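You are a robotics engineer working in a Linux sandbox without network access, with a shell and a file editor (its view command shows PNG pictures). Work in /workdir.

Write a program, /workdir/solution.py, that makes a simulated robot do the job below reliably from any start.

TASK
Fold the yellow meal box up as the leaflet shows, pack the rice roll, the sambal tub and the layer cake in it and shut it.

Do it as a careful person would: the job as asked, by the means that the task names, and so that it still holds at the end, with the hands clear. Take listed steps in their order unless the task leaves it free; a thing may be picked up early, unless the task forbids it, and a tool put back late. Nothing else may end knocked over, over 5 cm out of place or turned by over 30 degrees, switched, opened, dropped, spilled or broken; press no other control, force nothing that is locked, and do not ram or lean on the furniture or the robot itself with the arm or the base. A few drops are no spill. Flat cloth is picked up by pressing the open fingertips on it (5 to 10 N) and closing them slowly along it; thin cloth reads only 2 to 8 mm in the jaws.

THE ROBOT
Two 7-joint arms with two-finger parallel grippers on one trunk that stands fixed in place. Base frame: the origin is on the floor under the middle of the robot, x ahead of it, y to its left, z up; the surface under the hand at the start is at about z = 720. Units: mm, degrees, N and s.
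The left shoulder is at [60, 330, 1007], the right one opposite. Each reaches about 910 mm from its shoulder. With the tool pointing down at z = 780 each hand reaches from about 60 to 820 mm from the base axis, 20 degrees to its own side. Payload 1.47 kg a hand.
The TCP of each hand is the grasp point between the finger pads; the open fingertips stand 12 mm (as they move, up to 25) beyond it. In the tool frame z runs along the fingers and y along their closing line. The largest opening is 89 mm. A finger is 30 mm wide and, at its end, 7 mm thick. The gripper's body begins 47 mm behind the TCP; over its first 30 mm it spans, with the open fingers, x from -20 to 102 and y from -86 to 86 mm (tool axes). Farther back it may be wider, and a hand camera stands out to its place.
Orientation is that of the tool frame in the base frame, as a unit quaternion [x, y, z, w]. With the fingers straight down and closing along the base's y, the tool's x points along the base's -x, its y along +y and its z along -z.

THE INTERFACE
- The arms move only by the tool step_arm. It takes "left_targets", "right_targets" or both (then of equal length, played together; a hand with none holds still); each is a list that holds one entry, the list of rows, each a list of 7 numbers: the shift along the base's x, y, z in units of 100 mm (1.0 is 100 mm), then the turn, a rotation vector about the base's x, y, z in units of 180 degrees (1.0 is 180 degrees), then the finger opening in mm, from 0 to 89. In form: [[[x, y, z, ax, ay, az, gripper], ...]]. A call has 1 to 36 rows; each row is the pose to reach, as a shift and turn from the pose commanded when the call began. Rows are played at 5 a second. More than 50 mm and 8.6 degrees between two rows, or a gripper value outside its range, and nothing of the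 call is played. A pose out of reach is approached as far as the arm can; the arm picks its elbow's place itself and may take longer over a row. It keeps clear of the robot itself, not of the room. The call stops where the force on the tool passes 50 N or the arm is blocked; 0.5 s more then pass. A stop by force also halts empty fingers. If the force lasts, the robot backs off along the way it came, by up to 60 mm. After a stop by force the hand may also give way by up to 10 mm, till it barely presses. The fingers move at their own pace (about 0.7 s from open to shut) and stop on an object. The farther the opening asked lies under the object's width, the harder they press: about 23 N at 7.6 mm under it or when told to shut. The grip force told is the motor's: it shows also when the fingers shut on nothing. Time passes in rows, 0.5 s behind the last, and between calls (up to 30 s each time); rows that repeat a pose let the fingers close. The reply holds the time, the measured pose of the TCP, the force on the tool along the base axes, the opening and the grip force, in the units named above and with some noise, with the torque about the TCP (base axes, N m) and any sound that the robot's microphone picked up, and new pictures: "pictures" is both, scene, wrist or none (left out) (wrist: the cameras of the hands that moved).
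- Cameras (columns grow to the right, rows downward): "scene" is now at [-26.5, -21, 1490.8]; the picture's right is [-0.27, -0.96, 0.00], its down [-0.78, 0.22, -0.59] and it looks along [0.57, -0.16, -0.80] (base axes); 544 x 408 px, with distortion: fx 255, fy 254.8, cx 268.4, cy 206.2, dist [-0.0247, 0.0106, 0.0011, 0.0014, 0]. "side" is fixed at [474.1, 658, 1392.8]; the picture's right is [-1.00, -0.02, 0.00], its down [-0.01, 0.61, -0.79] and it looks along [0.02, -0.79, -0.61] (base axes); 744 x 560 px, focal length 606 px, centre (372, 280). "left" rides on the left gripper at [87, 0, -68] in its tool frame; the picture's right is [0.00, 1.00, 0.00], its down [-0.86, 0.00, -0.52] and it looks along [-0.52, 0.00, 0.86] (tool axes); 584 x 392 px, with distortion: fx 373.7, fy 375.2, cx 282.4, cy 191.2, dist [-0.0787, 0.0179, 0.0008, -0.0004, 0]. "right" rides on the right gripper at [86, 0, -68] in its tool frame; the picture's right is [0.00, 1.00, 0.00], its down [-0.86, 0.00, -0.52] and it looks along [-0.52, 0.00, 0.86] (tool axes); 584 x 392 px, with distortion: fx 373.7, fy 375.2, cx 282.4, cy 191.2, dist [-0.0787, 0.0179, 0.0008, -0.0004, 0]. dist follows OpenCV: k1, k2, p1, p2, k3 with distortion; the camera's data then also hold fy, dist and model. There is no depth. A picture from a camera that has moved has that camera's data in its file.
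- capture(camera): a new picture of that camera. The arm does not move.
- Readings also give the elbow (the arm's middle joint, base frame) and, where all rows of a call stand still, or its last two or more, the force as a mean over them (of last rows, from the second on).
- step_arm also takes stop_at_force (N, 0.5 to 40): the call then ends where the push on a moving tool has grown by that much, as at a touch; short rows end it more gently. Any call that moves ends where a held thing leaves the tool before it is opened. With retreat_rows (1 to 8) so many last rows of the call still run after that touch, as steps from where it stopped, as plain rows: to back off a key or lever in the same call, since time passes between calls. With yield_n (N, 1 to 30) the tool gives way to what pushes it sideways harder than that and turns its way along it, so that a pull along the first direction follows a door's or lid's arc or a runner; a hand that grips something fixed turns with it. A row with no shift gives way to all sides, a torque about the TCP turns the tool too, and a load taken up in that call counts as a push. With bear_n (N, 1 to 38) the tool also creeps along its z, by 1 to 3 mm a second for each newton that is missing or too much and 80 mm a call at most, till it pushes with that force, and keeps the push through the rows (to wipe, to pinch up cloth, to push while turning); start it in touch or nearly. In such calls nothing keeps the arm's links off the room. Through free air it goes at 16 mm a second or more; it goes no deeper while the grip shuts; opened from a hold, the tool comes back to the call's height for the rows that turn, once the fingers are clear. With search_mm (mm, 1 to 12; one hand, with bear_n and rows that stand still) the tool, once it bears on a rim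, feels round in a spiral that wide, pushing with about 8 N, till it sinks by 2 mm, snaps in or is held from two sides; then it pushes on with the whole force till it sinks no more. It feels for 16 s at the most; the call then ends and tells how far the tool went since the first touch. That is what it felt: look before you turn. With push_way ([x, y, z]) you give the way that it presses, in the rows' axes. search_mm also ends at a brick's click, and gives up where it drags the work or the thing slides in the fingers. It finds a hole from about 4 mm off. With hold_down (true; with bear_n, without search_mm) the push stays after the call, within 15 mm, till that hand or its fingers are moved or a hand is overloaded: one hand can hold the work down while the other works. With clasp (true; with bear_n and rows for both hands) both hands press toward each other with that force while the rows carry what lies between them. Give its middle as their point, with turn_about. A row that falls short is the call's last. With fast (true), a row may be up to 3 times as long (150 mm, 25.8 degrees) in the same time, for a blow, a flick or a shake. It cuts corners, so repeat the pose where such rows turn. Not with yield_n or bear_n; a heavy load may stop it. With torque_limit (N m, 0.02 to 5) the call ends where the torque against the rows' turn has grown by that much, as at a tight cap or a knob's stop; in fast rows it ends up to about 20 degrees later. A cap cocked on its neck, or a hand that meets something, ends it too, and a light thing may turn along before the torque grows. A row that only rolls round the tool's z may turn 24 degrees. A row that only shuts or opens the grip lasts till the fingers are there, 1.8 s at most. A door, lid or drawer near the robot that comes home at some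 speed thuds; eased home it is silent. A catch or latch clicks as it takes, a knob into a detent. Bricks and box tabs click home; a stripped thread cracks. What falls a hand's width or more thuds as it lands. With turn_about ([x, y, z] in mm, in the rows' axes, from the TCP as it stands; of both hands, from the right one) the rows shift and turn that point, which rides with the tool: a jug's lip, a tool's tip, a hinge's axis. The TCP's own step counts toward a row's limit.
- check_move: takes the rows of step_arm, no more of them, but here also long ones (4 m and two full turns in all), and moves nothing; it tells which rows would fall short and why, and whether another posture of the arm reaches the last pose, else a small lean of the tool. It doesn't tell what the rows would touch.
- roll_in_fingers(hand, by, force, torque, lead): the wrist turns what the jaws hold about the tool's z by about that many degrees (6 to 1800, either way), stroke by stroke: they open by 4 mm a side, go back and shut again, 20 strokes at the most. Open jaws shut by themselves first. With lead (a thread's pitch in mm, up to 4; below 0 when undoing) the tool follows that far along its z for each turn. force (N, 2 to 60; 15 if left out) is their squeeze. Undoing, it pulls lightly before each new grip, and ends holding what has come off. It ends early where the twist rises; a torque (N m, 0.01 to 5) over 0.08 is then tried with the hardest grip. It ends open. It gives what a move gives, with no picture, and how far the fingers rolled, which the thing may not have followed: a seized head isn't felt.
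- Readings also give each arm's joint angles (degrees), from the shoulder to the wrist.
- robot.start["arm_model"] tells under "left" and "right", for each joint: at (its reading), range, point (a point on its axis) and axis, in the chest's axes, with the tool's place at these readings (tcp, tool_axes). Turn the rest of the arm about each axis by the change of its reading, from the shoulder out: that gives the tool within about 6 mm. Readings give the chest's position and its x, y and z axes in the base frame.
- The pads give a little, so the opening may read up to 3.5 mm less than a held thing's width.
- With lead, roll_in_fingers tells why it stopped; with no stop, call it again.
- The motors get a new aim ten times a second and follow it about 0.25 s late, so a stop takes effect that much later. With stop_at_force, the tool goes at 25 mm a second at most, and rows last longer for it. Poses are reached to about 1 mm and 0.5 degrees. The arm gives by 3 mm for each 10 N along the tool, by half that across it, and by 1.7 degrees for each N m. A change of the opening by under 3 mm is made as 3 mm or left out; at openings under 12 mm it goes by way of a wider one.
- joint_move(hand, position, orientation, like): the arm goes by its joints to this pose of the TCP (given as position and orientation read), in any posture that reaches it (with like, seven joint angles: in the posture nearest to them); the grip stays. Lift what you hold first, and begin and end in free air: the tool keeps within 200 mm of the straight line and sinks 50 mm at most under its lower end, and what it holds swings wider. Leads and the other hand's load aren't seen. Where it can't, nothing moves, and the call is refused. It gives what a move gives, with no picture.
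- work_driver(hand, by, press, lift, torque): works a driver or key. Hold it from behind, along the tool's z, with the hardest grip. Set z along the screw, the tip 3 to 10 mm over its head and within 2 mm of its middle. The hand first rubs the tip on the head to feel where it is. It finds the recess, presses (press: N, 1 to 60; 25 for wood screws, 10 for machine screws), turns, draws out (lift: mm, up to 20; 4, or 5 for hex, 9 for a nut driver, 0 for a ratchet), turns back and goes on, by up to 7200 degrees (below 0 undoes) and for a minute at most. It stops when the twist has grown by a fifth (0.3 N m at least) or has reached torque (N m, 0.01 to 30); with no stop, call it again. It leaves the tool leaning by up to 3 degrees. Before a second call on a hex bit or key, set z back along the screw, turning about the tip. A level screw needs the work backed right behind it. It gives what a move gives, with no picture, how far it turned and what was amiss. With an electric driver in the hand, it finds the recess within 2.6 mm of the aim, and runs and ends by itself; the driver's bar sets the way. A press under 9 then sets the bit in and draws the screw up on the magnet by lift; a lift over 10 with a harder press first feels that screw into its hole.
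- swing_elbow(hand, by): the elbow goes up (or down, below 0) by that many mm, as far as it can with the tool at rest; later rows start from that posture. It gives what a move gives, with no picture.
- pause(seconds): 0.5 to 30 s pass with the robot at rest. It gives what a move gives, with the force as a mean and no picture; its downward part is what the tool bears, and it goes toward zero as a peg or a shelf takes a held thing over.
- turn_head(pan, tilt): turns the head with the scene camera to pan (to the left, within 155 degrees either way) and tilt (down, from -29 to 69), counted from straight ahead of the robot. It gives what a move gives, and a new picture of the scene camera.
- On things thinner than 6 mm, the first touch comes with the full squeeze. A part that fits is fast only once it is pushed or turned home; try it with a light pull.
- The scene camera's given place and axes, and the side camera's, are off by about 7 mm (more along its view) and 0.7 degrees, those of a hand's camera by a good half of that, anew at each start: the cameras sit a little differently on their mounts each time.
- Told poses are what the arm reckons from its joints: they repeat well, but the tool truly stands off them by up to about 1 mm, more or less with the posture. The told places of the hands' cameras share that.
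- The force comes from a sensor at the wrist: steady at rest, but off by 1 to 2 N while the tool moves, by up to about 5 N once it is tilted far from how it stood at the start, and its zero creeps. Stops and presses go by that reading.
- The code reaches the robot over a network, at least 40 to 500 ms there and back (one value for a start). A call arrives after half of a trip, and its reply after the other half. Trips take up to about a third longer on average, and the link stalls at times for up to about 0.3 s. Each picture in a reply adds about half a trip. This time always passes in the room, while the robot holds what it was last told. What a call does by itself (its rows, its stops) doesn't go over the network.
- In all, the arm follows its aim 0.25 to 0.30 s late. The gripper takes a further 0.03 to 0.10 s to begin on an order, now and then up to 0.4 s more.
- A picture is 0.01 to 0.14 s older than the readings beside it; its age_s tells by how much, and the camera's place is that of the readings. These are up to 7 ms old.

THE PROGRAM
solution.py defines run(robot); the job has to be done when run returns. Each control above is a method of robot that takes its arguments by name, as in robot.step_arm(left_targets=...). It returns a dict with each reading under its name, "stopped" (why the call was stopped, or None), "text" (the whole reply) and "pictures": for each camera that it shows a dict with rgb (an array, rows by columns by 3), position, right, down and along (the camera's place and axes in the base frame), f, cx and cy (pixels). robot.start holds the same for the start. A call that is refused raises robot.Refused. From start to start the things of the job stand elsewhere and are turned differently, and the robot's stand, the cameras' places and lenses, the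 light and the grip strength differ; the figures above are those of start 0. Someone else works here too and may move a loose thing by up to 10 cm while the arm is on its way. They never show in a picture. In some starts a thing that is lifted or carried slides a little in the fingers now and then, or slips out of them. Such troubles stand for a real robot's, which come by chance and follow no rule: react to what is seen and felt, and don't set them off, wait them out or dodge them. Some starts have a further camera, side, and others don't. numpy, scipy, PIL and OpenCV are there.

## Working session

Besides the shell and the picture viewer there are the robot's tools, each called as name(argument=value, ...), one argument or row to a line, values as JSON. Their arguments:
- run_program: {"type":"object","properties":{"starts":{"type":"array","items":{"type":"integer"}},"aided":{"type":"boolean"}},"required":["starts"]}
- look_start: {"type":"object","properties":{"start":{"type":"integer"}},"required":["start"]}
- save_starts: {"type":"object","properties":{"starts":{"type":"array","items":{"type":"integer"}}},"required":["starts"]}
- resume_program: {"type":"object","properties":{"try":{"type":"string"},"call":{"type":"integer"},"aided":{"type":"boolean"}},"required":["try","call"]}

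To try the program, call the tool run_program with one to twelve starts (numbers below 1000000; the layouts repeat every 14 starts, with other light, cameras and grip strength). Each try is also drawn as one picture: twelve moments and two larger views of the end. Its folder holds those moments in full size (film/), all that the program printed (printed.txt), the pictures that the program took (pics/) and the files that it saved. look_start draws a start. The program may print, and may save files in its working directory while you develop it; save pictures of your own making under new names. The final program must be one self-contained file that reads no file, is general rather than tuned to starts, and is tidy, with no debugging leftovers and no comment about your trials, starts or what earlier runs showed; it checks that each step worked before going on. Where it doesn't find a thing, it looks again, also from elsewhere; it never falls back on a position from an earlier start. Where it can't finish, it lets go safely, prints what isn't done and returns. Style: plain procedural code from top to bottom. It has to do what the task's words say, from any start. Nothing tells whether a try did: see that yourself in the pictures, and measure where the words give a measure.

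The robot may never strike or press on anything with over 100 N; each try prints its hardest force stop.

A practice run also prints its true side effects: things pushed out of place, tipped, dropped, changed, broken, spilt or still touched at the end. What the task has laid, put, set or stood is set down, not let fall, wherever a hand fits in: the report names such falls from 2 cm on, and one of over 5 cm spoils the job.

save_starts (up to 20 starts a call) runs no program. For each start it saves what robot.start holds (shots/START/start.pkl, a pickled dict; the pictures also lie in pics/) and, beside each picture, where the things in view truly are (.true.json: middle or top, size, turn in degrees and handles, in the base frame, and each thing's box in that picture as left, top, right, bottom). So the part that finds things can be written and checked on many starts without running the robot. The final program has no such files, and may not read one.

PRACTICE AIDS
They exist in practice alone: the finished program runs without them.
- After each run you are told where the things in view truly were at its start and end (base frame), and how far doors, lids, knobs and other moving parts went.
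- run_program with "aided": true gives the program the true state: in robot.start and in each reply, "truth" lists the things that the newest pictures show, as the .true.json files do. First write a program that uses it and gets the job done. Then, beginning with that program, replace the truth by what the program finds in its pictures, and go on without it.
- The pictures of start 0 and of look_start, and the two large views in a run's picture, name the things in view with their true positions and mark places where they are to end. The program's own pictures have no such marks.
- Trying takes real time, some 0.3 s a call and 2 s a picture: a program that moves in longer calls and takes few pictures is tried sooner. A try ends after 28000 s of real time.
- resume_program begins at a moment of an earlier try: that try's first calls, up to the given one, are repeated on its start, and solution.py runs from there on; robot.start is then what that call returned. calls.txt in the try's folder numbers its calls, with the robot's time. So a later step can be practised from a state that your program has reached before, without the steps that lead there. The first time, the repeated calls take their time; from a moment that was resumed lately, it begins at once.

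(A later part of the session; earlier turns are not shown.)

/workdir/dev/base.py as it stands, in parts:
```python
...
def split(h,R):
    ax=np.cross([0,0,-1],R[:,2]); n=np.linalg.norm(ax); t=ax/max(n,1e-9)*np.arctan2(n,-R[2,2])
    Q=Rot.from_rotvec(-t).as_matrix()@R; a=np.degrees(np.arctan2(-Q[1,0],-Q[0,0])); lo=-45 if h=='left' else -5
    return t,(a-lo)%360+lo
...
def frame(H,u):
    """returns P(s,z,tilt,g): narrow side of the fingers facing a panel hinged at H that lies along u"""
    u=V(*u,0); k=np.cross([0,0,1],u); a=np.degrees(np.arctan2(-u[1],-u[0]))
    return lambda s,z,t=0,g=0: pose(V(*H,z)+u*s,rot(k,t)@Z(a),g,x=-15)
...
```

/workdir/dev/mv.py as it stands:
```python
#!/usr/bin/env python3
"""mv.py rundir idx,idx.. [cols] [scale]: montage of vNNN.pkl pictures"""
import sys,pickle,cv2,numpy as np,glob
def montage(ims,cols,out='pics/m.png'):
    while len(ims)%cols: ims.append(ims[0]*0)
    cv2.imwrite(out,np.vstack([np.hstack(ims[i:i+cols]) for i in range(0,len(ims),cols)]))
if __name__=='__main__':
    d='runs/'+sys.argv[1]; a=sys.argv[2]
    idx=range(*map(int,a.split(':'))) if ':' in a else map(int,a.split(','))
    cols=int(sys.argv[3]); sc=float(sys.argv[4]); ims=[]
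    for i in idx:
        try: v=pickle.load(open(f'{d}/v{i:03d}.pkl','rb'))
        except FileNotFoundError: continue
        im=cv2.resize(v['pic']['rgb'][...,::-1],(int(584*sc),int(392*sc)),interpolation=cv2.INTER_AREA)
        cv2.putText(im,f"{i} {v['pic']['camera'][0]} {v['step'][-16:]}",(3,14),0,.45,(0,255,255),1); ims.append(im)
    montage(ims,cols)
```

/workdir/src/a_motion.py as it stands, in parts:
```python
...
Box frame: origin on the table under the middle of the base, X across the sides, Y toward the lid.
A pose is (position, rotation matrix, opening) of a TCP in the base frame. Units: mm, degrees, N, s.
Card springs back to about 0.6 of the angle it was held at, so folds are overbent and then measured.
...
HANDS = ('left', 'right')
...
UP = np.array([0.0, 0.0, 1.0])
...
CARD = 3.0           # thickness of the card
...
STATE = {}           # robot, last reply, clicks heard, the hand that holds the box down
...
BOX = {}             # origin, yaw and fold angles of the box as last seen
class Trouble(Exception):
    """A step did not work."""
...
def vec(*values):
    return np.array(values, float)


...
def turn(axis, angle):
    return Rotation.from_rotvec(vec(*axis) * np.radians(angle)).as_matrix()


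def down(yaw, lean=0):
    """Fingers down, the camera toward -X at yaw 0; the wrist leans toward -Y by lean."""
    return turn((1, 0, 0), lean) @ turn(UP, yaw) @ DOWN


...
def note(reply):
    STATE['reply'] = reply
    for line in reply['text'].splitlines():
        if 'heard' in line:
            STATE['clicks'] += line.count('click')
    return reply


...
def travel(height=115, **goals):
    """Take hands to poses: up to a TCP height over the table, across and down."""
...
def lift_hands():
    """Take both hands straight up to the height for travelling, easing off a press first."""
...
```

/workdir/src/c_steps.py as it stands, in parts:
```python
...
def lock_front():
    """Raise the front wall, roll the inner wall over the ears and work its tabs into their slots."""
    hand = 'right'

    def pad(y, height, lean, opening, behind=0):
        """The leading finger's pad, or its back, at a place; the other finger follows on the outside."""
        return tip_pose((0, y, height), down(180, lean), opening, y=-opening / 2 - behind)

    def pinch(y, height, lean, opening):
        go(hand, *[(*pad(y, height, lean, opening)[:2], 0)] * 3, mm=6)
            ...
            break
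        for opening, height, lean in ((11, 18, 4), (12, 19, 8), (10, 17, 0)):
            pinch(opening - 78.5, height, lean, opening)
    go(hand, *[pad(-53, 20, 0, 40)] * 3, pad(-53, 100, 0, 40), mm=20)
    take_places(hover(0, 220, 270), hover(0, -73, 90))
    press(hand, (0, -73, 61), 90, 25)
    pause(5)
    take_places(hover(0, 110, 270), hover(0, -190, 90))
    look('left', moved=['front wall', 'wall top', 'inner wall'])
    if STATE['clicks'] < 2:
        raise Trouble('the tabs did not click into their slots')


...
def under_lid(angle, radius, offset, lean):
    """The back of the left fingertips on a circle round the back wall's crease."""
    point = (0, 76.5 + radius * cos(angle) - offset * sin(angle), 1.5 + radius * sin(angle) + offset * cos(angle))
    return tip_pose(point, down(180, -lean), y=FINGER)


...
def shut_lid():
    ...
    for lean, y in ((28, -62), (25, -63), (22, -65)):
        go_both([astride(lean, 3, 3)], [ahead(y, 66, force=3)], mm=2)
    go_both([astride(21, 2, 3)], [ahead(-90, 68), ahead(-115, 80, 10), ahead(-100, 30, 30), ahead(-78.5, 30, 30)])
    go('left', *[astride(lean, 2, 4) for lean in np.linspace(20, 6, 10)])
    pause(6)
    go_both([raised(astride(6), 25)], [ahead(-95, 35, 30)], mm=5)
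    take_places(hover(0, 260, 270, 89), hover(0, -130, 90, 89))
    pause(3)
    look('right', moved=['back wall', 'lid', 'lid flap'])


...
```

View /workdir/pics/m.png

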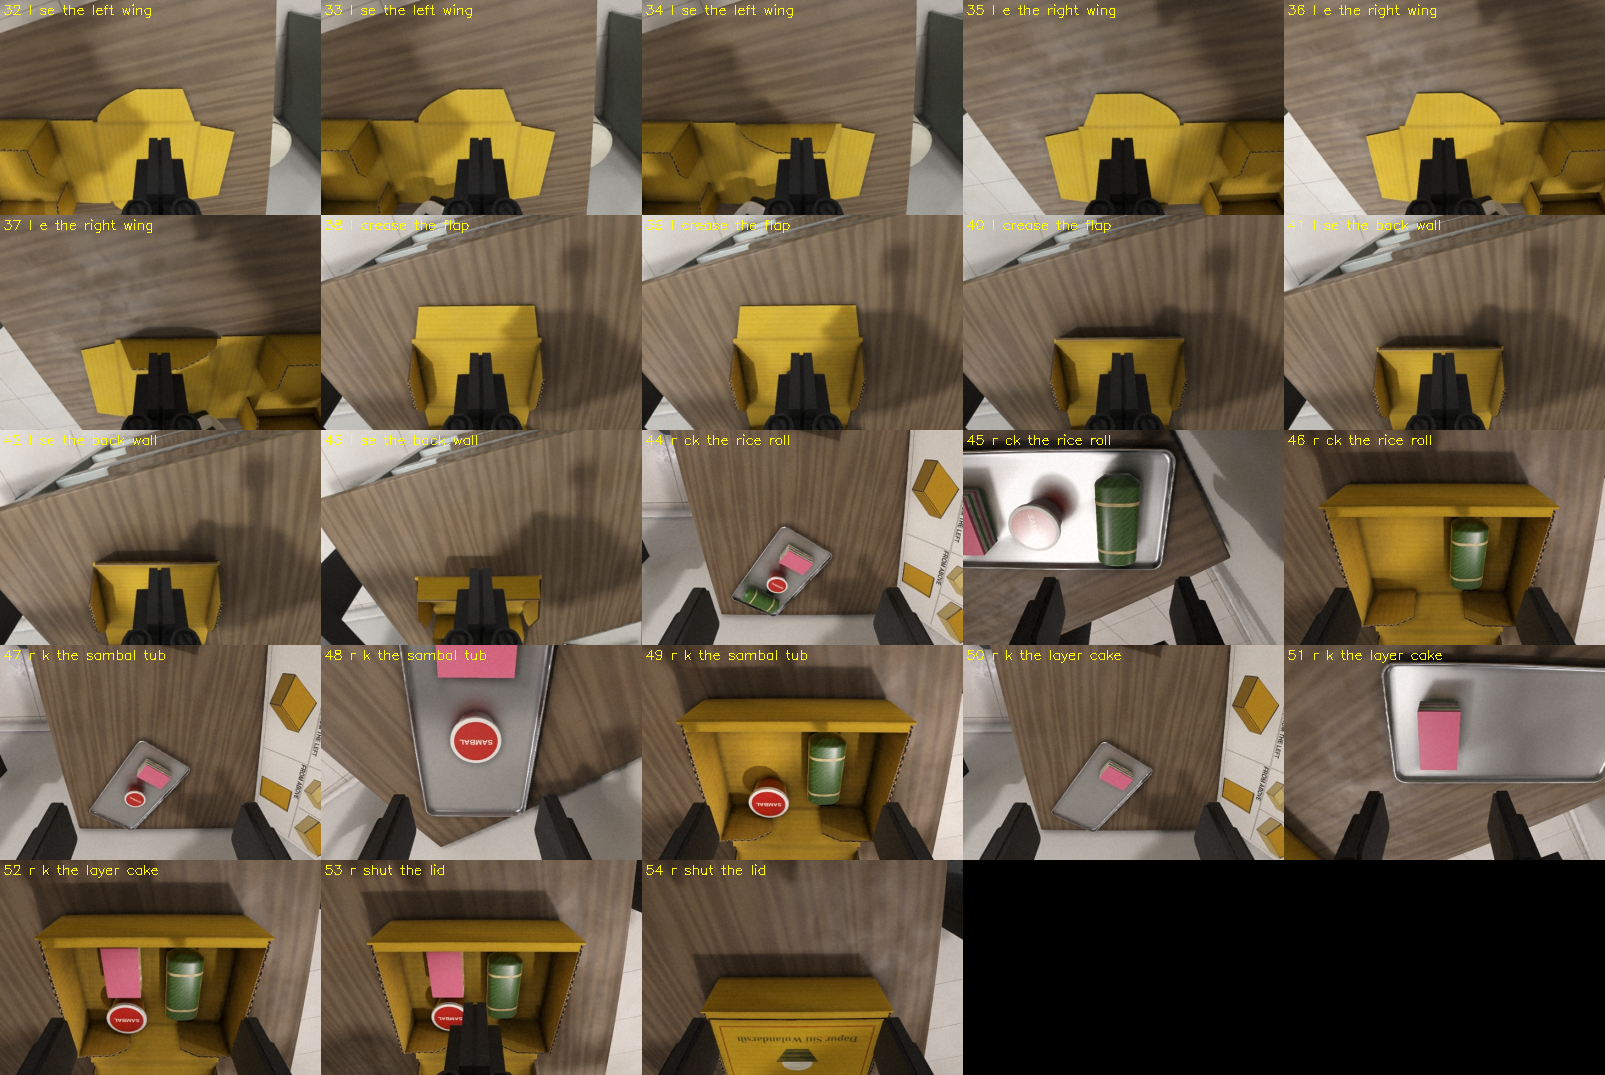

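```bash
cd /workdir; cat > src/b1_box.py <<'E'

# ---------------------------------------------------------------- the box as a model

def blank_panels():
    """The convex panels of the flat blank, parents first: parent, way out from the crease, and outline."""
    def mirrored(*half):
        return [*half, *((-x, y) for x, y in half[::-1])]

    shapes = {
        'base': (None, (0, 1), mirrored((91.5, -76.5), (91.5, 76.5))),
        'front wall': ('base', (0, -1), mirrored((92, -76.5), (92, -134.6))),
        'wall top': ('front wall', (0, -1), mirrored((88, -134.6), (88, -141.5))),
        'inner wall': ('wall top', (0, -1), mirrored((88, -141.5), (88, -196.5))),
        'back wall': ('base', (0, 1), mirrored((92, 76.5), (92, 134.6))),
        'lid': ('back wall', (0, 1), mirrored((87, 134.6), (87, 277.5))),
        'lid flap': ('lid', (0, 1), mirrored((82, 277.5), (70, 327))),
    }
    for side, x in (('left', -1), ('right', 1)):
        wing = ((87, 141), (103, 148), (117, 159), (129, 175), (137, 195), (137, 251), (87, 269))
        shapes[f'{side} lid wing'] = 'lid', (x, 0), vec(x, 1) * wing
        shapes[f'{side} side'] = 'base', (x, 0), vec(x, 1) * ((91.5, -73.3), (150, -73.3), (150, 73.3), (91.5, 73.3))
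        for end, y in (('front', -1), ('back', 1)):
            ear = ((94.5, 73.3), (94.5, 132), (136, 132), (148, 118), (148, 73.3))
            shapes[f'{side} {end} ear'] = f'{side} side', (0, y), vec(x, y) * ear
    panels = {}
    for name, (parent, outward, outline) in shapes.items():
        outline, outward = np.array(outline, float), vec(*outward)
        reach = outline @ outward
        middle = outline[reach == reach.max()].mean(0)
        normals = (np.roll(outline, -1, 0) - outline)[:, ::-1] * (1, -1)
        normals *= np.sign(normals[0] @ (outline[0] - outline.mean(0))) / np.linalg.norm(normals, axis=1)[:, None]
        panels[name] = dict(parent=parent, outward=vec(*outward, 0), length=np.ptp(reach), outline=outline,
                            hinge=vec(*(middle - outward * np.ptp(reach)), CARD / 2),
                            normals=normals, limits=(normals * outline).sum(1))
    return panels


def within(panel, points):
    return (points @ panel['normals'].T <= panel['limits']).all(-1)


def rim_points():
    """Points all round each panel: its number, the place, the way out, and whether the card is cut there."""
    rim = []
    for number, panel in enumerate(PANELS.values()):
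        for start, end, normal in zip(panel['outline'], np.roll(panel['outline'], -1, 0), panel['normals']):
            count = max(1, int(np.linalg.norm(end - start) / 4))
            for point in start + np.outer(np.arange(0.5, count) / count, end - start):
                cut = not any(within(other, point + normal) for other in PANELS.values())
                on_tab = point[1] < -196 and 30 < abs(point[0]) < 70
                rim.append((number, (*(point + normal * 3 * on_tab), CARD / 2), (*normal, 0), cut))
    return dict(zip(('panel', 'point', 'outward', 'cut'), map(np.array, zip(*rim))))


PANELS = blank_panels()
RIM = rim_points()
PLACE = ('x', 'y', 'yaw')
MOUNT = {(camera, axis): 0.0 for camera in (*HANDS, 'scene') for axis in range(6)}


def belief():
    """What is known of the box and of how the cameras sit, as one set of numbers to be fitted."""
    return {'x': BOX['origin'][0], 'y': BOX['origin'][1], 'yaw': BOX['yaw'], **BOX['angles'], **MOUNT}


def panel_frames(guess):
    """Rotations and shifts that take each panel from the flat blank to the base frame."""
    frames = {None: (turn(UP, guess['yaw']), vec(guess['x'], guess['y'], BOX['origin'][2]))}
    for name, panel in PANELS.items():
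        rotation, shift = frames[panel['parent']]
        folded = rotation @ turn((panel['outward'][1], -panel['outward'][0], 0), guess[name])
        frames[name] = folded, shift + (rotation - folded) @ panel['hinge']
    return [np.array([frames[name][part] for name in PANELS]) for part in (0, 1)]


def panel_outlines(guess):
    return [np.c_[panel['outline'], np.full(len(panel['outline']), CARD / 2)] @ rotation.T + shift
            for panel, rotation, shift in zip(PANELS.values(), *panel_frames(guess))]


# ---------------------------------------------------------------- seeing

def square(size):
    return np.ones((size, size), np.uint8)


def view_of(camera, picture):
    """A picture freed of distortion, with how yellow it is and where black fingers hide things."""
    lens = np.array([[picture['f'], 0, picture['cx']], [0, picture.get('fy', picture['f']), picture['cy']], [0, 0, 1]])
    rgb = cv2.undistort(np.asarray(picture['rgb'], np.float32), lens, vec(*picture.get('dist', (0, 0, 0, 0))))
    rgb = cv2.GaussianBlur(rgb, (0, 0), 0.6)
    warm, blue = rgb[..., :2].min(-1), rgb[..., 2]
    yellow = warm - blue > 0.3 * (warm + blue) + 8
    black = cv2.morphologyEx(np.uint8(~yellow & (rgb.max(-1) < 62)), cv2.MORPH_OPEN, square(9))
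    return dict(camera=camera, lens=lens, rgb=rgb, position=vec(*picture['position']),
                axes=np.array([picture[name] for name in ('right', 'down', 'along')], float),
                yellowness=warm - blue, yellow=yellow, hidden=cv2.dilate(black, square(9)) > 0)


def take(camera):
    return view_of(camera, note(STATE['robot'].capture(camera=camera))['pictures'][camera])


def eye_of(view, guess):
    """The camera's place, and the matrix that takes directions to pixels."""
    mount = vec(*(guess[view['camera'], axis] for axis in range(6)))
    return view['position'] + mount[:3] @ view['axes'], view['lens'] @ turn(mount[3:], 1) @ view['axes']


def project(eye, points):
    seen = (points - eye[0]) @ eye[1].T
    return seen[..., :2] / np.maximum(seen[..., 2:], 20)


def rays(eye, pixels):
    return np.c_[pixels, np.ones(len(pixels))] @ np.linalg.inv(eye[1]).T


def on_level(view, pixels, height):
    eye = eye_of(view, MOUNT)
    ways = rays(eye, pixels)
    return eye[0] + ways * (BOX['origin'][2] + height - eye[0][2]) / ways[:, 2:]


def sample(image, pixels):
    pixels = np.float32(pixels)
    return cv2.remap(np.float32(image), pixels[..., 0], pixels[..., 1], cv2.INTER_LINEAR, None, cv2.BORDER_REPLICATE)


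def covered(eye, polygons, shape, scale):
    """The pixels that convex polygons cover in a picture made smaller by a scale."""
    mask = np.zeros(shape, np.uint8)
    for polygon in polygons:
        cv2.fillConvexPoly(mask, np.int32(((project(eye, polygon) + 0.5) / scale - 0.5) * 8), 1, shift=3)
    return mask > 0


def climb(merit, guess, steps, halvings):
    """Change the numbers named in steps as long as the merit grows, by ever smaller steps."""
    best = merit(guess)
    for share in 0.5 ** np.arange(halvings):
        for _ in range(12):
            trials = [{**guess, key: guess[key] + sign * step * share} for key, step in steps.items() for sign in (-1, 1)]
            merits = list(map(merit, trials))
            if max(merits) <= best:
                break
            best, guess = max(merits), trials[np.argmax(merits)]
    return guess


def area_merit(views, scale):
    """A function that tells how well a guess covers the yellow in the pictures, and nothing else."""
    weights = [cv2.resize(np.where(view['yellow'], 1.0, -0.6 * ~view['hidden']), None, fx=1 / scale, fy=1 / scale,
                          interpolation=cv2.INTER_AREA) for view in views]

    def merit(guess):
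        outlines = panel_outlines(guess)
        return sum(weight[covered(eye_of(view, guess), outlines, weight.shape, scale)].sum()
                   for view, weight in zip(views, weights)) * scale ** 2

    return merit


def rim_places(eye, frames):
    """The rim points on the faces that the camera sees, and the panels' normals there."""
    rotations, shifts = (part[RIM['panel']] for part in frames)
    points, normals = np.einsum('nij,nj->ni', rotations, RIM['point']) + shifts, rotations[:, :, 2]
    return points + normals * np.sign(((eye[0] - points) * normals).sum(1))[:, None] * CARD / 2, normals


def panel_depths(eye, frames, pixels):
    """For each panel, how far from the camera the pixels' rays meet it."""
    depths = []
    for panel, rotation, shift in zip(PANELS.values(), *frames):
        start, ways = (eye[0] - shift) @ rotation, rays(eye, pixels) @ rotation
        depth = (CARD * (start[2] > CARD / 2) - start[2]) / (ways[:, 2] + 1e-12)
        depths.append(np.where((depth > 0) & within(panel, start[:2] + ways[:, :2] * depth[:, None]), depth, np.inf))
    return np.array(depths)


def find_edges(view, guess, reach, left_out=()):
    """Where the yellow ends near the rim points that should show as edges.

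    Gives the points' numbers, their pixels, their way out in the picture, how many pixels farther out
    the edge lies, and whether there is one.
    """
    eye, frames = eye_of(view, guess), panel_frames(guess)
    points, normals = rim_places(eye, frames)
    outward = np.einsum('nij,nj->ni', frames[0][RIM['panel']], RIM['outward'])
    pixels = project(eye, points)
    ways = (project(eye, points + np.cross(normals, outward)) - pixels)[:, ::-1] * (1, -1)
    ways *= np.sign(((project(eye, points + outward) - pixels) * ways).sum(1))[:, None]
    ways /= np.linalg.norm(ways, axis=1)[:, None] + 1e-9
    sight = (eye[0] - points) / np.linalg.norm(eye[0] - points, axis=1)[:, None]
    inner, outer = (panel_depths(eye, frames, pixels + ways * by) for by in (-3, 4))
    own = inner[RIM['panel'], np.arange(len(points))]
    # An edge shows against the room, or against other panels where its dark cut faces the camera.
    shows = np.isinf(outer.min(0)) | RIM['cut'] & ((sight * outward).sum(1) > 0.4)
    shows &= np.isfinite(own) & (own <= inner.min(0)) & (outer.min(0) > own - 6)
    shows &= ((pixels > 6) & (pixels < vec(*view['yellow'].shape[::-1]) - 7)).all(1)
    shows &= sample(view['hidden'], pixels[:, None])[:, 0] == 0
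    shows &= ~np.isin(RIM['panel'], [list(PANELS).index(name) for name in left_out])
    numbers = np.flatnonzero(shows)
    if not len(numbers):
        raise Trouble('the box is out of sight')
    offsets = np.arange(-reach - 1.5, reach + 1.6, 0.5)
    profile = sample(view['yellowness'], pixels[shows, None] + ways[shows, None] * offsets[:, None])
    drop, each = profile[:, :-4] - profile[:, 4:], np.arange(len(numbers))
    at = np.argmax(drop[:, 1:-1] * (1 - 0.5 * (offsets[3:-3] / reach) ** 2), 1) + 1
    before, peak, after = (drop[each, at + by] for by in (-1, 0, 1))
    fine = np.clip((before - after) / np.minimum(before + after - 2 * peak, -1e-6) / 4, -0.5, 0.5)
    found = (peak > 0.22 * profile[each, at] + 4) & (profile[each, at] > 25)
    return numbers, pixels[shows], ways[shows], offsets[at + 2] + fine, found


def edge_count(views, guess, slack=1.5, left_out=()):
    """How many rim points have an edge where the guess puts them, and how many should."""
    met = [found & (abs(off) < slack) for *_, off, found in (find_edges(view, guess, 3, left_out) for view in views)]
    return sum(map(np.sum, met)), sum(map(len, met))


def fit_edges(views, guess, spreads, left_out=()):
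    """Change the numbers named in spreads, by about so much at most, till the rim lies on the edges."""
    def misses(trial):
        frames = panel_frames(trial)
        eyes = [eye_of(view, trial) for view in views]
        return np.concatenate([(((project(eye, rim_places(eye, frames)[0][numbers]) - pixels) * ways).sum(1) - off)[found]
                               for eye, (numbers, pixels, ways, off, found) in zip(eyes, edges)])

    first, prior = guess, 2 / vec(*spreads.values()) ** 2
    for reach in (12, 8, 5, 3, 3):
        edges = [find_edges(view, guess, reach, left_out) for view in views]
        miss = misses(guess)
        slopes = np.array([(misses({**guess, key: guess[key] + 0.01}) - miss) / 0.01 for key in spreads])
        drift, step = vec(*(guess[key] - first[key] for key in spreads)), np.zeros(len(spreads))
        for _ in range(6):
            weighted = slopes / (1 + ((miss + step @ slopes) * 4 / reach) ** 2)
            step = -np.linalg.solve(weighted @ slopes.T + np.diag(prior), weighted @ miss + prior * drift)
        guess = {**guess, **{key: guess[key] + change for key, change in zip(spreads, step)}}
    return guess
E
cat > dev/vt.py <<'E'
import pickle,glob,sys,time
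sys.path.insert(0,'dev')
from mv import montage
for f in ('a_motion','b1_box','b2_look','b3_food'):
    try: exec(open(f'src/{f}.py').read())
    except FileNotFoundError: pass
def load(run): return [pickle.load(open(f,'rb')) for f in sorted(glob.glob(f'runs/{run}/v*.pkl'))]
def true_guess(v):
    T=v['truth']; b=T['box']; g={'x':b['centre'][0],'y':b['centre'][1],'yaw':b['yaw'],**{n:T[n]['now'] if n in T else 0. for n in PANELS},**MOUNT}
    return g
def overlay(view,g,sc=1,left_out=()):
    im=cv2.resize(np.uint8(view['rgb'][...,::-1].clip(0,255)),None,fx=sc,fy=sc,interpolation=cv2.INTER_CUBIC if sc>1 else cv2.INTER_AREA)
    try: n,p,w,off,found=find_edges(view,g,3,left_out)
    except Trouble: return im
    for q,o,f in zip(p,off,found):
        cv2.circle(im,tuple(np.int32(((q+.5)*sc-.5)*8).tolist()),8,(255,0,0) if f and abs(o)<1.5 else (0,0,255),-1,cv2.LINE_AA,3)
    return im
BOX.update(origin=vec(520,0,720),yaw=0.,angles=dict.fromkeys(PANELS,0.))
CAL={(h,a):(4 if a<3 else .4) for h in HANDS for a in range(6)}
E
cat > /tmp/t1.py <<'E'
exec(open('dev/vt.py').read())
V=[v for v in load('051_start7') if v['step'].startswith('calib')]
views=[view_of(v['pic']['camera'],v['pic']) for v in V]
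g=true_guess(V[-1]); print({k:g[k] for k in PLACE}); t=time.time()
g=fit_edges(views,g,{'x':20,'y':20,'yaw':5,**CAL}); print(time.time()-t)
g=fit_edges(views,g,{'x':20,'y':20,'yaw':5,**CAL})
print({k:round(float(v),2) for k,v in g.items() if k in PLACE or k in CAL},edge_count(views,g))
montage([overlay(v,g,1.3) for v in views[:4]],2)
E
python3 /tmp/t1.py
```

```text
{'x': 516.0, 'y': 49.0, 'yaw': -14.0}
0.30067992210388184
{'x': 515.24, 'y': 50.32, 'yaw': -13.83, ('left', 0): 0.19, ('left', 1): -4.01, ('left', 2): -6.12, ('left', 3): -0.28, ('left', 4): 0.45, ('left', 5): -0.42, ('right', 0): 3.04, ('right', 1): -5.35, ('right', 2): 1.58, ('right', 3): -0.22, ('right', 4): 0.49, ('right', 5): -0.3} (np.int64(977), 1263)
```

View /workdir/pics/m.png

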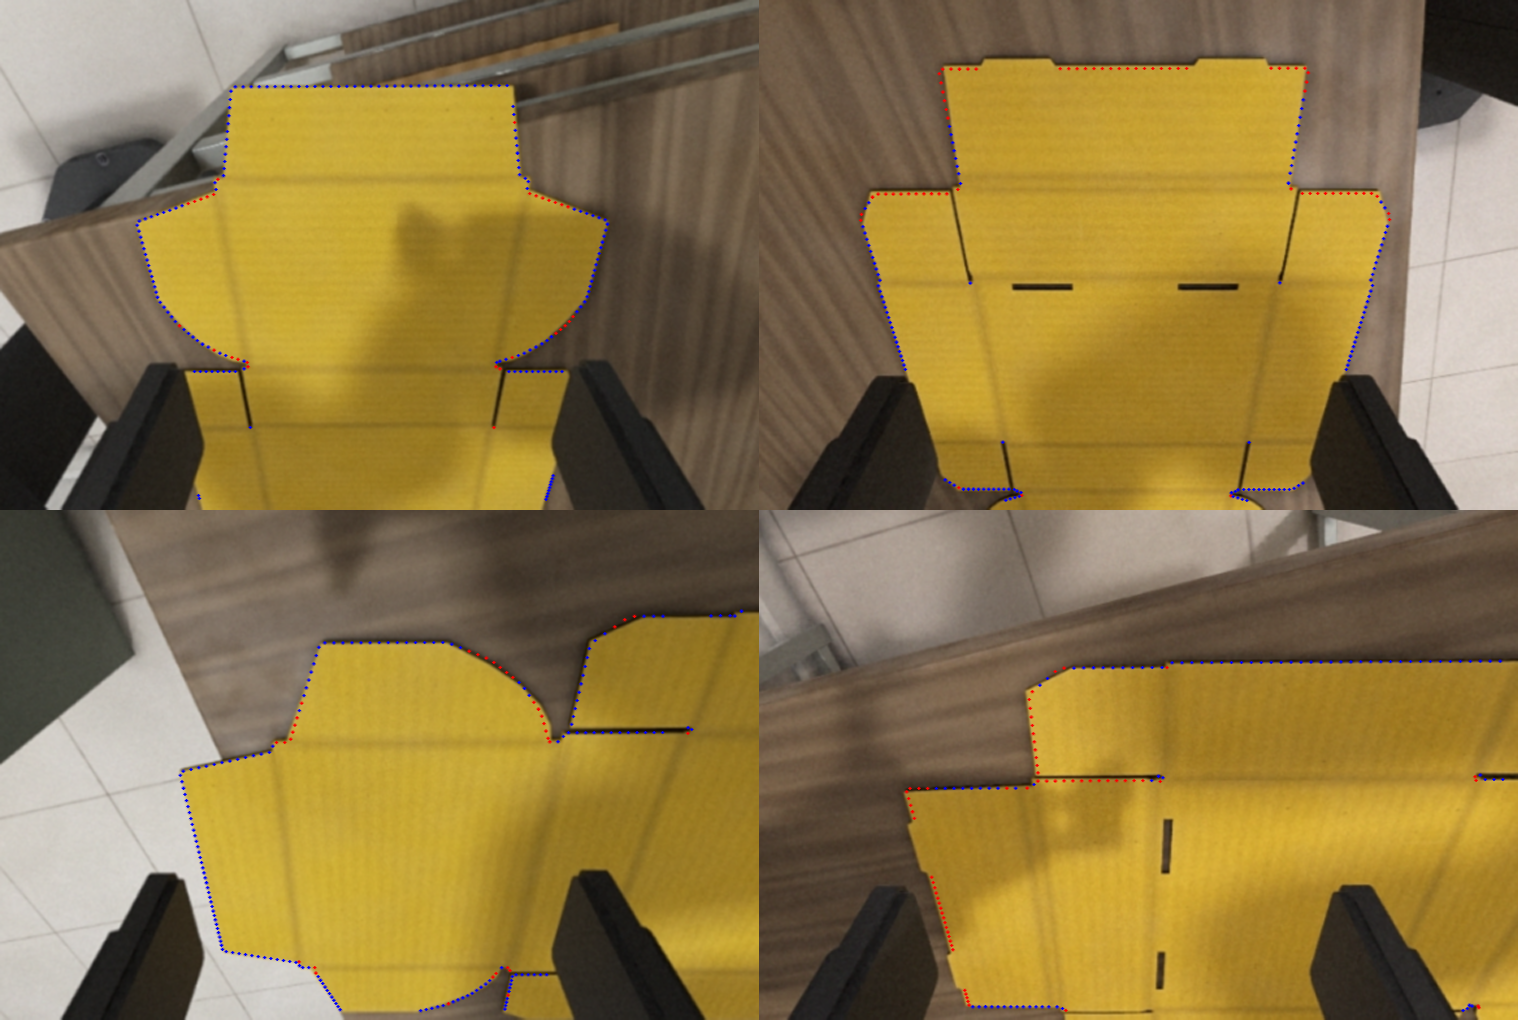

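```bash
cd /workdir; cat > dev/outline.py <<'E'
exec(open('dev/vt.py').read())
from scipy.optimize import least_squares
runs=['049_start0','051_start1','051_start4','051_start7','051_start8','051_start11','051_start13']
names=list(PANELS)
# edge id per rim point
eid=[];frac=[];keys={}
for n,p in zip(RIM['panel'],RIM['point']):
    P=PANELS[names[n]]; o=P['outline']; best=None
    for a,b in zip(o,np.roll(o,-1,0)):
        t=np.clip((p[:2]-a)@(b-a)/((b-a)@(b-a)),0,1); d=np.linalg.norm(a+t*(b-a)-p[:2])
        if best is None or d<best[0]: best=(d,a,b,t)
    _,a,b,t=best
    if abs(a[0]+b[0])<1e-6 and a[1]==b[1]: k=(names[n],(abs(a[0]),a[1]),(abs(a[0]),a[1])); t=0
    else:
        A,B=(abs(a[0]),a[1]),(abs(b[0]),b[1])
        if A>B: A,B,t=B,A,1-t
        k=(names[n].replace('left ','').replace('right ',''),A,B)
    eid.append(keys.setdefault(k,len(keys))); frac.append(t)
eid=np.array(eid);frac=np.array(frac); K=len(keys)
data=[]
for r in runs:
    V=[v for v in load(r) if v['step'].startswith('calib')]
    views=[view_of(v['pic']['camera'],v['pic']) for v in V]; g0=true_guess(V[-1]); g=g0
    for i in range(2): g=fit_edges(views,g,{'x':20,'y':20,'yaw':5,**CAL})
    obs=[]
    for v in views:
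        n,p,w,off,found=find_edges(v,g,5); obs.append((v,n[found],(p+w*off[:,None])[found]))
    data.append((g0,g,obs))
ks=[*PLACE,*CAL]
def res(x,split=False):
    off=x[:2*K].reshape(K,2); out=[]; 
    for i,(g0,g,obs) in enumerate(data):
        gg={**g,**dict(zip(ks,x[2*K+15*i:2*K+15*i+15]))}
        for v,n,p in obs:
            e=eye_of(v,gg); d=rays(e,p); P=e[0]+d*(723-e[0][2])/d[:,2:]
            q=(P-vec(gg['x'],gg['y'],0))@turn(UP,gg['yaw'])
            out.append(((q-RIM['point'][n])*RIM['outward'][n]).sum(1)-off[eid[n],0]*(1-frac[n])-off[eid[n],1]*frac[n])
        if not split: out.append([(gg['x']-g0['x'])/2,(gg['y']-g0['y'])/2]+[gg[k]/s*.5 for k,s in CAL.items()])
    if not split: out.append(x[:2*K]*.05)
    return np.concatenate(out)
x0=np.r_[np.zeros(2*K),[g[k] for _,g,_ in data for k in ks]]
r=least_squares(res,x0,loss='soft_l1',f_scale=.5,max_nfev=30); x=r.x
print('rms',np.median(abs(res(x,True)))*1.48)
for k,i in keys.items():
    c=sum((eid[n]==i).sum() for _,_,o in data for _,n,_ in o)
    if c>15: print(k[0],tuple(map(float,k[1])),tuple(map(float,k[2])),np.round(x[2*i:2*i+2],1),c)
for i,(g0,_,_) in enumerate(data): 
    y=x[2*K+15*i:2*K+15*i+15]; print(np.round(y-np.r_[g0['x'],g0['y'],g0['yaw'],np.zeros(12)],1).tolist())
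E
python3 dev/outline.py
```

```text
rms 0.29223409733933786
base (91.5, -76.5) (91.5, 76.5) [1.2 0.8] 16
front wall (92.0, -134.6) (92.0, -76.5) [0.9 0.7] 116
front wall (92.0, -134.6) (92.0, -134.6) [ 0.1 -0. ] 37
wall top (88.0, -141.5) (88.0, -134.6) [0.8 0.8] 38
inner wall (88.0, -196.5) (88.0, -141.5) [-2.   0.8] 534
inner wall (88.0, -196.5) (88.0, -196.5) [0.3 0. ] 505
back wall (92.0, 76.5) (92.0, 134.6) [-0.3 -0.5] 163
back wall (92.0, 134.6) (92.0, 134.6) [2. 0.] 66
lid (87.0, 134.6) (87.0, 277.5) [0.9 0.9] 163
lid (87.0, 277.5) (87.0, 277.5) [ 1.7 -0. ] 42
lid flap (70.0, 327.0) (82.0, 277.5) [0.7 0.5] 489
lid flap (70.0, 327.0) (70.0, 327.0) [ 1. -0.] 735
lid wing (87.0, 141.0) (103.0, 148.0) [0.3 1. ] 219
lid wing (103.0, 148.0) (117.0, 159.0) [ 0.8 -1.6] 207
lid wing (117.0, 159.0) (129.0, 175.0) [-1.4 -2.7] 221
lid wing (129.0, 175.0) (137.0, 195.0) [-2.4 -0.6] 217
lid wing (137.0, 195.0) (137.0, 251.0) [0. 0.] 575
lid wing (87.0, 269.0) (137.0, 251.0) [2.9 1.1] 508
side (91.5, -73.3) (150.0, -73.3) [ 0.3 -0.9] 31
side (150.0, -73.3) (150.0, 73.3) [-0.4 -0.6] 1301
side (91.5, 73.3) (150.0, 73.3) [1.3 2.3] 42
front ear (94.5, -132.0) (94.5, -73.3) [-2.  -0.8] 50
front ear (94.5, -132.0) (136.0, -132.0) [0.5 0.4] 350
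front ear (136.0, -132.0) (148.0, -118.0) [ 1.4 -3.1] 135
front ear (148.0, -118.0) (148.0, -73.3) [-0.6 -0.1] 406
back ear (94.5, 73.3) (94.5, 132.0) [-0.4 -1.4] 78
back ear (94.5, 132.0) (136.0, 132.0) [2.2 2.2] 587
back ear (136.0, 132.0) (148.0, 118.0) [ 2.6 -1.9] 170
back ear (148.0, 73.3) (148.0, 118.0) [-0.3 -0.8] 375
[-0.4, -0.5, -0.0, 2.7, 1.8, 2.3, -0.0, -0.3, 0.0, 1.2, -4.4, 1.1, -0.2, -0.5, 0.4]
[1.0, -0.8, 0.3, 4.9, -0.2, 7.9, 0.4, -0.2, 0.2, -3.1, 0.5, 1.1, -0.4, -0.0, -0.1]
[0.6, 0.3, -0.6, 1.7, -5.2, 7.6, 0.3, 0.0, -0.3, -1.6, 2.2, 1.0, -0.0, 0.2, -0.4]
[-1.1, 0.3, 0.1, -1.1, -4.2, -5.8, -0.2, 0.2, -0.4, 1.8, -5.1, 1.9, -0.2, 0.3, -0.3]
[0.3, -0.1, -0.0, -0.2, -0.3, -1.2, 0.1, -0.6, -0.2, -2.2, -0.3, 6.9, -0.0, -0.1, -0.5]
[-0.4, 0.4, 0.3, -1.5, -2.1, 11.4, -0.2, -0.0, -0.1, -2.0, -0.6, -0.8, -0.0, 0.1, -0.4]
[0.4, 0.3, 0.7, 2.9, -3.4, 4.0, 0.3, -0.6, 0.3, -2.1, 2.3, -1.9, -0.6, -0.2, 0.5]
```

```bash
cd /workdir; python3 - <<'E'
s=open('src/b1_box.py').read()
a=s.index("    shapes = {"); b=s.index("    panels = {}")
s=s[:a]+'''    shapes = {
        'base': (None, (0, 1), mirrored((91.5, -76.5), (91.5, 76.5))),
        'front wall': ('base', (0, -1), mirrored((92.3, -76.5), (92.3, -134.6))),
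        'wall top': ('front wall', (0, -1), mirrored((88.8, -134.6), (88.8, -141.5))),
        'inner wall': ('wall top', (0, -1), mirrored((88.8, -141.5), (86, -196.8))),
        'back wall': ('base', (0, 1), mirrored((92.3, 76.5), (92.3, 135))),
        'lid': ('back wall', (0, 1), mirrored((87.5, 135), (87.5, 277.7))),
        'lid flap': ('lid', (0, 1), mirrored((82.5, 277.7), (70.7, 328))),
    }
    wing = vec((87.5, 141), (103.5, 147.2), (116, 160.1), (126.8, 176.2), (137, 196.5), (137, 252.2), (87.5, 271.8))
    ear = vec((95.3, 0), (95.3, 59.2), (137.5, 59.2), (147.5, 39.5), (147.5, 0))
    for side, x in (('left', -1), ('right', 1)):
        shapes[f'{side} lid wing'] = 'lid', (x, 0), wing * (x, 1)
        shapes[f'{side} side'] = 'base', (x, 0), vec((91.5, -73.3), (149.5, -73.3), (149.5, 75), (91.5, 75)) * (x, 1)
        for end, y, crease in (('front', -1, -73.3), ('back', 1, 75)):
            shapes[f'{side} {end} ear'] = f'{side} side', (0, y), ear * (x, y) + (0, crease)
'''+s[b:]
s=s.replace('''                on_tab = point[1] < -196 and 30 < abs(point[0]) < 70
                rim.append((number, (*(point + normal * 3 * on_tab), CARD / 2), (*normal, 0), cut))
''','''                on_tab = point[1] < -196 and 30 < abs(point[0]) < 70
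                if not on_tab:
                    rim.append((number, (*point, CARD / 2), (*normal, 0), cut))
''')
open('src/b1_box.py','w').write(s)
E
python3 dev/outline.py | awk '/^rms/||/^\[/||$NF>100'
```

```text
rms 0.2777222467322002
front wall (92.3, -134.6) (92.3, -76.5) [0.5 0.5] 198
inner wall (86.0, -196.8) (88.8, -141.5) [-0.1 -0. ] 535
inner wall (86.0, -196.8) (86.0, -196.8) [-0.  0.] 423
back wall (92.3, 76.5) (92.3, 135.0) [-0.5 -0.8] 196
lid (87.5, 135.0) (87.5, 277.7) [0.7 0.5] 179
lid flap (70.7, 328.0) (82.5, 277.7) [-0.2  0. ] 477
lid flap (70.7, 328.0) (70.7, 328.0) [0. 0.] 735
lid wing (87.5, 141.0) (103.5, 147.2) [ 0.1 -0. ] 211
lid wing (103.5, 147.2) (116.0, 160.1) [-0.2  0.1] 207
lid wing (116.0, 160.1) (126.8, 176.2) [ 0.1 -0.1] 179
lid wing (126.8, 176.2) (137.0, 196.5) [-0.1 -0.1] 223
lid wing (137.0, 196.5) (137.0, 252.2) [0. 0.] 531
lid wing (87.5, 271.8) (137.0, 252.2) [ 0.2 -0.1] 503
side (149.5, -73.3) (149.5, 75.0) [ 0.1 -0.1] 1336
front ear (95.3, -132.5) (95.3, -73.3) [0.1 0.3] 221
front ear (95.3, -132.5) (137.5, -132.5) [-0.  -0.1] 342
front ear (137.5, -132.5) (147.5, -112.8) [ 0.1 -0. ] 168
front ear (147.5, -112.8) (147.5, -73.3) [0.2 0.1] 336
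back ear (95.3, 75.0) (95.3, 134.2) [0.5 0.5] 189
back ear (95.3, 134.2) (137.5, 134.2) [ 0. -0.] 572
back ear (137.5, 134.2) (147.5, 114.5) [ 0.  -0.1] 215
back ear (147.5, 75.0) (147.5, 114.5) [0.  0.1] 302
[-0.4, -0.6, -0.0, 2.7, 1.8, 2.3, -0.0, -0.3, 0.0, 1.3, -4.2, 1.1, -0.2, -0.5, 0.4]
[1.0, -0.9, 0.3, 5.0, -0.3, 8.0, 0.4, -0.2, 0.2, -3.2, 0.5, 1.1, -0.4, -0.0, -0.1]
[0.6, 0.2, -0.6, 1.6, -5.4, 7.7, 0.3, 0.0, -0.2, -1.5, 2.1, 1.0, -0.0, 0.2, -0.4]
[-1.1, 0.3, 0.1, -1.1, -4.1, -5.8, -0.3, 0.2, -0.4, 1.6, -5.1, 1.9, -0.2, 0.2, -0.3]
[0.3, -0.1, -0.0, -0.2, -0.4, -1.2, 0.1, -0.6, -0.2, -2.3, -0.3, 7.0, -0.0, -0.1, -0.5]
[-0.4, 0.3, 0.3, -1.5, -2.1, 11.5, -0.2, -0.0, -0.1, -2.2, -0.6, -0.8, 0.0, 0.1, -0.3]
[0.4, 0.3, 0.7, 2.9, -3.3, 4.1, 0.3, -0.6, 0.3, -1.9, 2.3, -1.9, -0.6, -0.2, 0.5]
```

```bash
cd /workdir; cat > src/b2_look.py <<'E'


def believe(guess):
    """Keep a fitted guess; tells how far the box is from where it was thought to be."""
    shift = np.hypot(guess['x'] - BOX['origin'][0], guess['y'] - BOX['origin'][1])
    shift += 2 * abs((guess['yaw'] - BOX['yaw'] + 180) % 360 - 180)
    BOX.update(origin=vec(guess['x'], guess['y'], BOX['origin'][2]), yaw=(guess['yaw'] + 180) % 360 - 180,
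               angles={name: guess[name] for name in PANELS})
    MOUNT.update({key: guess[key] for key in MOUNT})
    return shift


def blobs(mask, least):
    """The pixels of each connected patch of a mask, largest first."""
    _, labels, stats, _ = cv2.connectedComponentsWithStats(np.uint8(mask))
    return [np.argwhere(labels == label)[:, ::-1] for label in np.argsort(-stats[:, 4])
            if label and stats[label, 4] >= least]


def box_from_afar(view):
    """The box's rough place in a picture that shows most of it, or None."""
    for pixels in blobs(view['yellow'], 800)[:2]:
        merit, middle = area_merit([view], 2), on_level(view, pixels, CARD).mean(0)
        guesses = []
        for yaw in range(-180, 180, 15):
            guess = {**belief(), 'x': 0, 'y': 0, 'yaw': yaw}
            x, y, _ = middle - np.concatenate(panel_outlines(guess)).mean(0)
            guesses.append({**guess, 'x': x, 'y': y})
        best = max((climb(merit, guess, {'x': 24, 'y': 24, 'yaw': 8}, 4) for guess in sorted(guesses, key=merit)[-8:]),
                   key=merit)
        cover = covered(eye_of(view, best), panel_outlines(best), view['yellow'].shape, 1)
        if cover[pixels[:, 1], pixels[:, 0]].mean() > 0.88 and view['yellow'][cover].mean() > 0.6:
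            return best
    return None


def find_box():
    """Find the box with the head camera; if it does not show, take the hands aside and turn the head."""
    guess = box_from_afar(take('scene'))
    for pan, tilt in ((0, 55), (-25, 50), (25, 50)):
        if guess is None:
            lift_hands()
            travel(height=250, left=(vec(420, 400, 1000), down(270), 89), right=(vec(420, -330, 1000), down(90), 89))
            note(STATE['robot'].turn_head(pan=pan, tilt=tilt))
            guess = box_from_afar(take('scene'))
    if guess is None:
        raise Trouble('the box is nowhere to be seen')
    believe(guess)


def fit_box(views, guess, moved):
    """Fit the box's place, sweep each moved panel through its range, then fit all of that together."""
    area = area_merit(views, 4)
    unsure = [name for name in PANELS if {name, PANELS[name]['parent']} & set(moved)]
    guess = fit_edges(views, guess, PLACE, unsure)
    for index, name in enumerate(moved):
        def merit(trial):
            met, due = edge_count(views, trial, 2.5, list(moved)[index + 1:])
            return met - 0.4 * (due - met) + area(trial) / 150 - abs(trial[name] - moved[name]) / 20

        guess = max(({**guess, name: angle} for angle in np.arange(-72.0, 170, 3)), key=merit)
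    return fit_edges(views, guess, {**PLACE, **dict.fromkeys(moved, 3)})


def locate(views, moved):
    """The box as the pictures show it: near where it was, or else wherever the yellow has gone."""
    def support(trial):
        met, due = edge_count(views, trial, 1.5 if STATE['calibrated'] else 5)
        return met / max(due, 50)

    guess = {**belief(), **moved}
    best = fit_box(views, guess, moved)
    if support(best) < 0.75:
        area = area_merit(views, 4)
        starts = [{**guess, 'x': guess['x'] + x, 'y': guess['y'] + y, 'yaw': guess['yaw'] + yaw}
                  for x in (-70, 0, 70) for y in (-70, 0, 70) for yaw in (-20, 0, 20)]
        rough = max((climb(area, start, {'x': 24, 'y': 24, 'yaw': 8}, 5) for start in sorted(starts, key=area)[-5:]),
                    key=area)
        best = max(best, fit_box(views, rough, moved), key=support)
    if support(best) < 0.5:
        raise Trouble('the box does not look as it should')
    return best


def look(*hands, moved=None):
    """See the box from the hands. moved names panels that were folded, with the angles to be expected."""
    return believe(locate([take(hand) for hand in hands], moved or {}))
E
sed -i "s/^PLACE = .*/PLACE = {'x': 10, 'y': 10, 'yaw': 4}/" src/b1_box.py
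python3 - <<'E'
s=open('/workdir/src/b1_box.py').read()
s=s.replace('''    numbers = np.flatnonzero(shows)
    if not len(numbers):
        raise Trouble('the box is out of sight')
    offsets = np.arange(-reach - 1.5, reach + 1.6, 0.5)
    profile = sample(view['yellowness'], pixels[shows, None] + ways[shows, None] * offsets[:, None])
''','''    numbers, offsets = np.flatnonzero(shows), np.arange(-reach - 1.5, reach + 1.6, 0.5)
    profile = sample(view['yellowness'], pixels[:, None] + ways[:, None] * offsets[:, None])[shows]
''').replace("edge_count(views, guess, slack=1.5, left_out=())","edge_count(views, guess, slack, left_out=())").replace("(find_edges(view, guess, 3, left_out) for view in views)]","edges]").replace('''    met = [found & (abs(off) < slack)''','''    edges = [find_edges(view, guess, slack + 2, left_out) for view in views]
    met = [found & (abs(off) < slack)''')
open('/workdir/src/b1_box.py','w').write(s)
E
cat > /tmp/t2.py <<'E'
exec(open('dev/vt.py').read())
import json
for s in range(14):
    d=pickle.load(open(f'shots/{s}/start.pkl','rb')); T=json.load(open(sorted(glob.glob(f'shots/{s}/pics/*scene*.true.json'))[0]))
    T=T['things'] if isinstance(T,dict) else T; b=[t for t in T if t['name']=='yellow meal box'][0]
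    t=time.time(); v=view_of('scene',d['pictures']['scene']); g=box_from_afar(v)
    if g is None: print(s,None); continue
    cover=covered(eye_of(v,g),panel_outlines(g),v['yellow'].shape,1); p=blobs(v['yellow'],800)[0]
    print(s,np.round([g['x']-b['centre'][0],g['y']-b['centre'][1],g['yaw']-b['yaw']]),round(cover[p[:,1],p[:,0]].mean(),2),round(v['yellow'][cover].mean(),2),round(time.time()-t,1))
E
python3 /tmp/t2.py
```

```text
0 [8. 7. 1.] 0.99 0.99 0.4
1 [12.  3.  0.] 0.98 0.96 0.3
2 [-0.  9. -1.] 1.0 0.96 0.3
3 [-1. -6. -1.] 0.99 0.98 0.3
4 [-5.  3.  0.] 0.99 0.95 0.3
5 [ 6.  9. -1.] 0.97 0.95 0.3
6 [-11.  -9.  -1.] 1.0 0.97 0.3
7 [ 5. -2.  0.] 0.98 0.99 0.3
8 [8. 2. 0.] 0.98 0.99 0.3
9 [-4.  1.  1.] 1.0 0.93 0.3
10 [12.  8.  0.] 0.98 0.95 0.3
11 [-3. 12.  2.] 1.0 0.92 0.3
12 [-6.  2.  1.] 0.99 0.99 0.3
13 [17. -3.  0.] 0.98 0.99 0.3
```

```bash
cd /workdir; cat > dev/seq.py <<'E'
exec(open('dev/vt.py').read())
rng=np.random.default_rng(0)
runs=sys.argv[1].split(','); noise=float(sys.argv[2]) if len(sys.argv)>2 else 3
ims=[]; rows={}
for r in runs:
    V=load(r); 
    for k in MOUNT: MOUNT[k]=0.
    STATE['calibrated']=False; ang=dict.fromkeys(PANELS,0.); C=[v for v in V if v['step'].startswith('calib')]; cnt={}
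    for i,v in enumerate(V):
        if v['pic']['camera']=='scene': continue
        T=true_guess(v); BOX.update(origin=vec(T['x'],T['y'],720)+vec(*rng.normal(0,noise,2),0),yaw=T['yaw']+rng.normal(0,noise/6),angles=dict(ang))
        if v['step'].startswith('calib'):
            if v is C[-1]:
                views=[view_of(v['pic']['camera'],v['pic']) for v in C]; g=locate(views,{})
                for _ in range(2): g=fit_edges(views,g,{**PLACE,**CAL})
                believe(g); STATE['calibrated']=True
            continue
        if v['step'].startswith('pack') and abs(v['tool'][0][1]-T['y'])>100: continue
        moved={n:(90 if T[n]>70 else 50 if T[n]>40 else 20 if T[n]>10 else -30 if T[n]<-10 else 0) for n in PANELS if abs(T[n]-v['box']['angles'].get(n,0))>6}
        view=view_of(v['pic']['camera'],v['pic']); t=time.time()
        cnt[v['step']]=cnt.get(v['step'],0)+1; key=(v['step'][-18:],min(cnt[v['step']],2 if v['step'].startswith('lay') else 9))
        try: g=locate([view],moved)
        except Trouble as e:
            rows.setdefault(key,[]).append('LOST'); ims.append(overlay(view,{**belief(),**moved},.7)); ang.update({n:T[n] for n in moved}); continue
        ang={n:g[n] for n in PANELS}; met,due=edge_count([view],g,1.5 if STATE['calibrated'] else 5)
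        d=turn(UP,-T['yaw'])@vec(g['x']-T['x'],g['y']-T['y'],0)
        rows.setdefault(key,[]).append(f"{d[0]:.0f},{d[1]:.0f},{g['yaw']-T['yaw']:.0f}|{100*met//due}/{due}"+''.join(f" {g[n]-T[n]:+.0f}" for n in moved))
        if np.hypot(*d[:2])>(2.5 if STATE['calibrated'] else 12) or any(abs(g[n]-T[n])>4 for n in moved): 
            ims.append(overlay(view,g,.7)); cv2.putText(ims[-1],f'{r} {i+1}',(3,14),0,.5,(0,255,255)); ang.update({n:T[n] for n in moved})
for k,v in rows.items(): print(k[0],k[1],'  '.join(v[:7]).replace('-0,','0,'))
print(len(ims))
if ims: montage(ims[:16],4)
E
time python3 dev/seq.py 049_start0,051_start1,051_start4,051_start7,051_start11
```

```text
Traceback (most recent call last):
  File "/workdir/dev/seq.py", line 14, in <module>
    views=[view_of(v['pic']['camera'],v['pic']) for v in C]; g=locate(views,{})
                                                               ~~~~~~^^^^^^^^^^
  File "<string>", line 81, in locate
Trouble: the box does not look as it should

real	1m15.927s
user	1m15.849s
sys	0m0.456s
```

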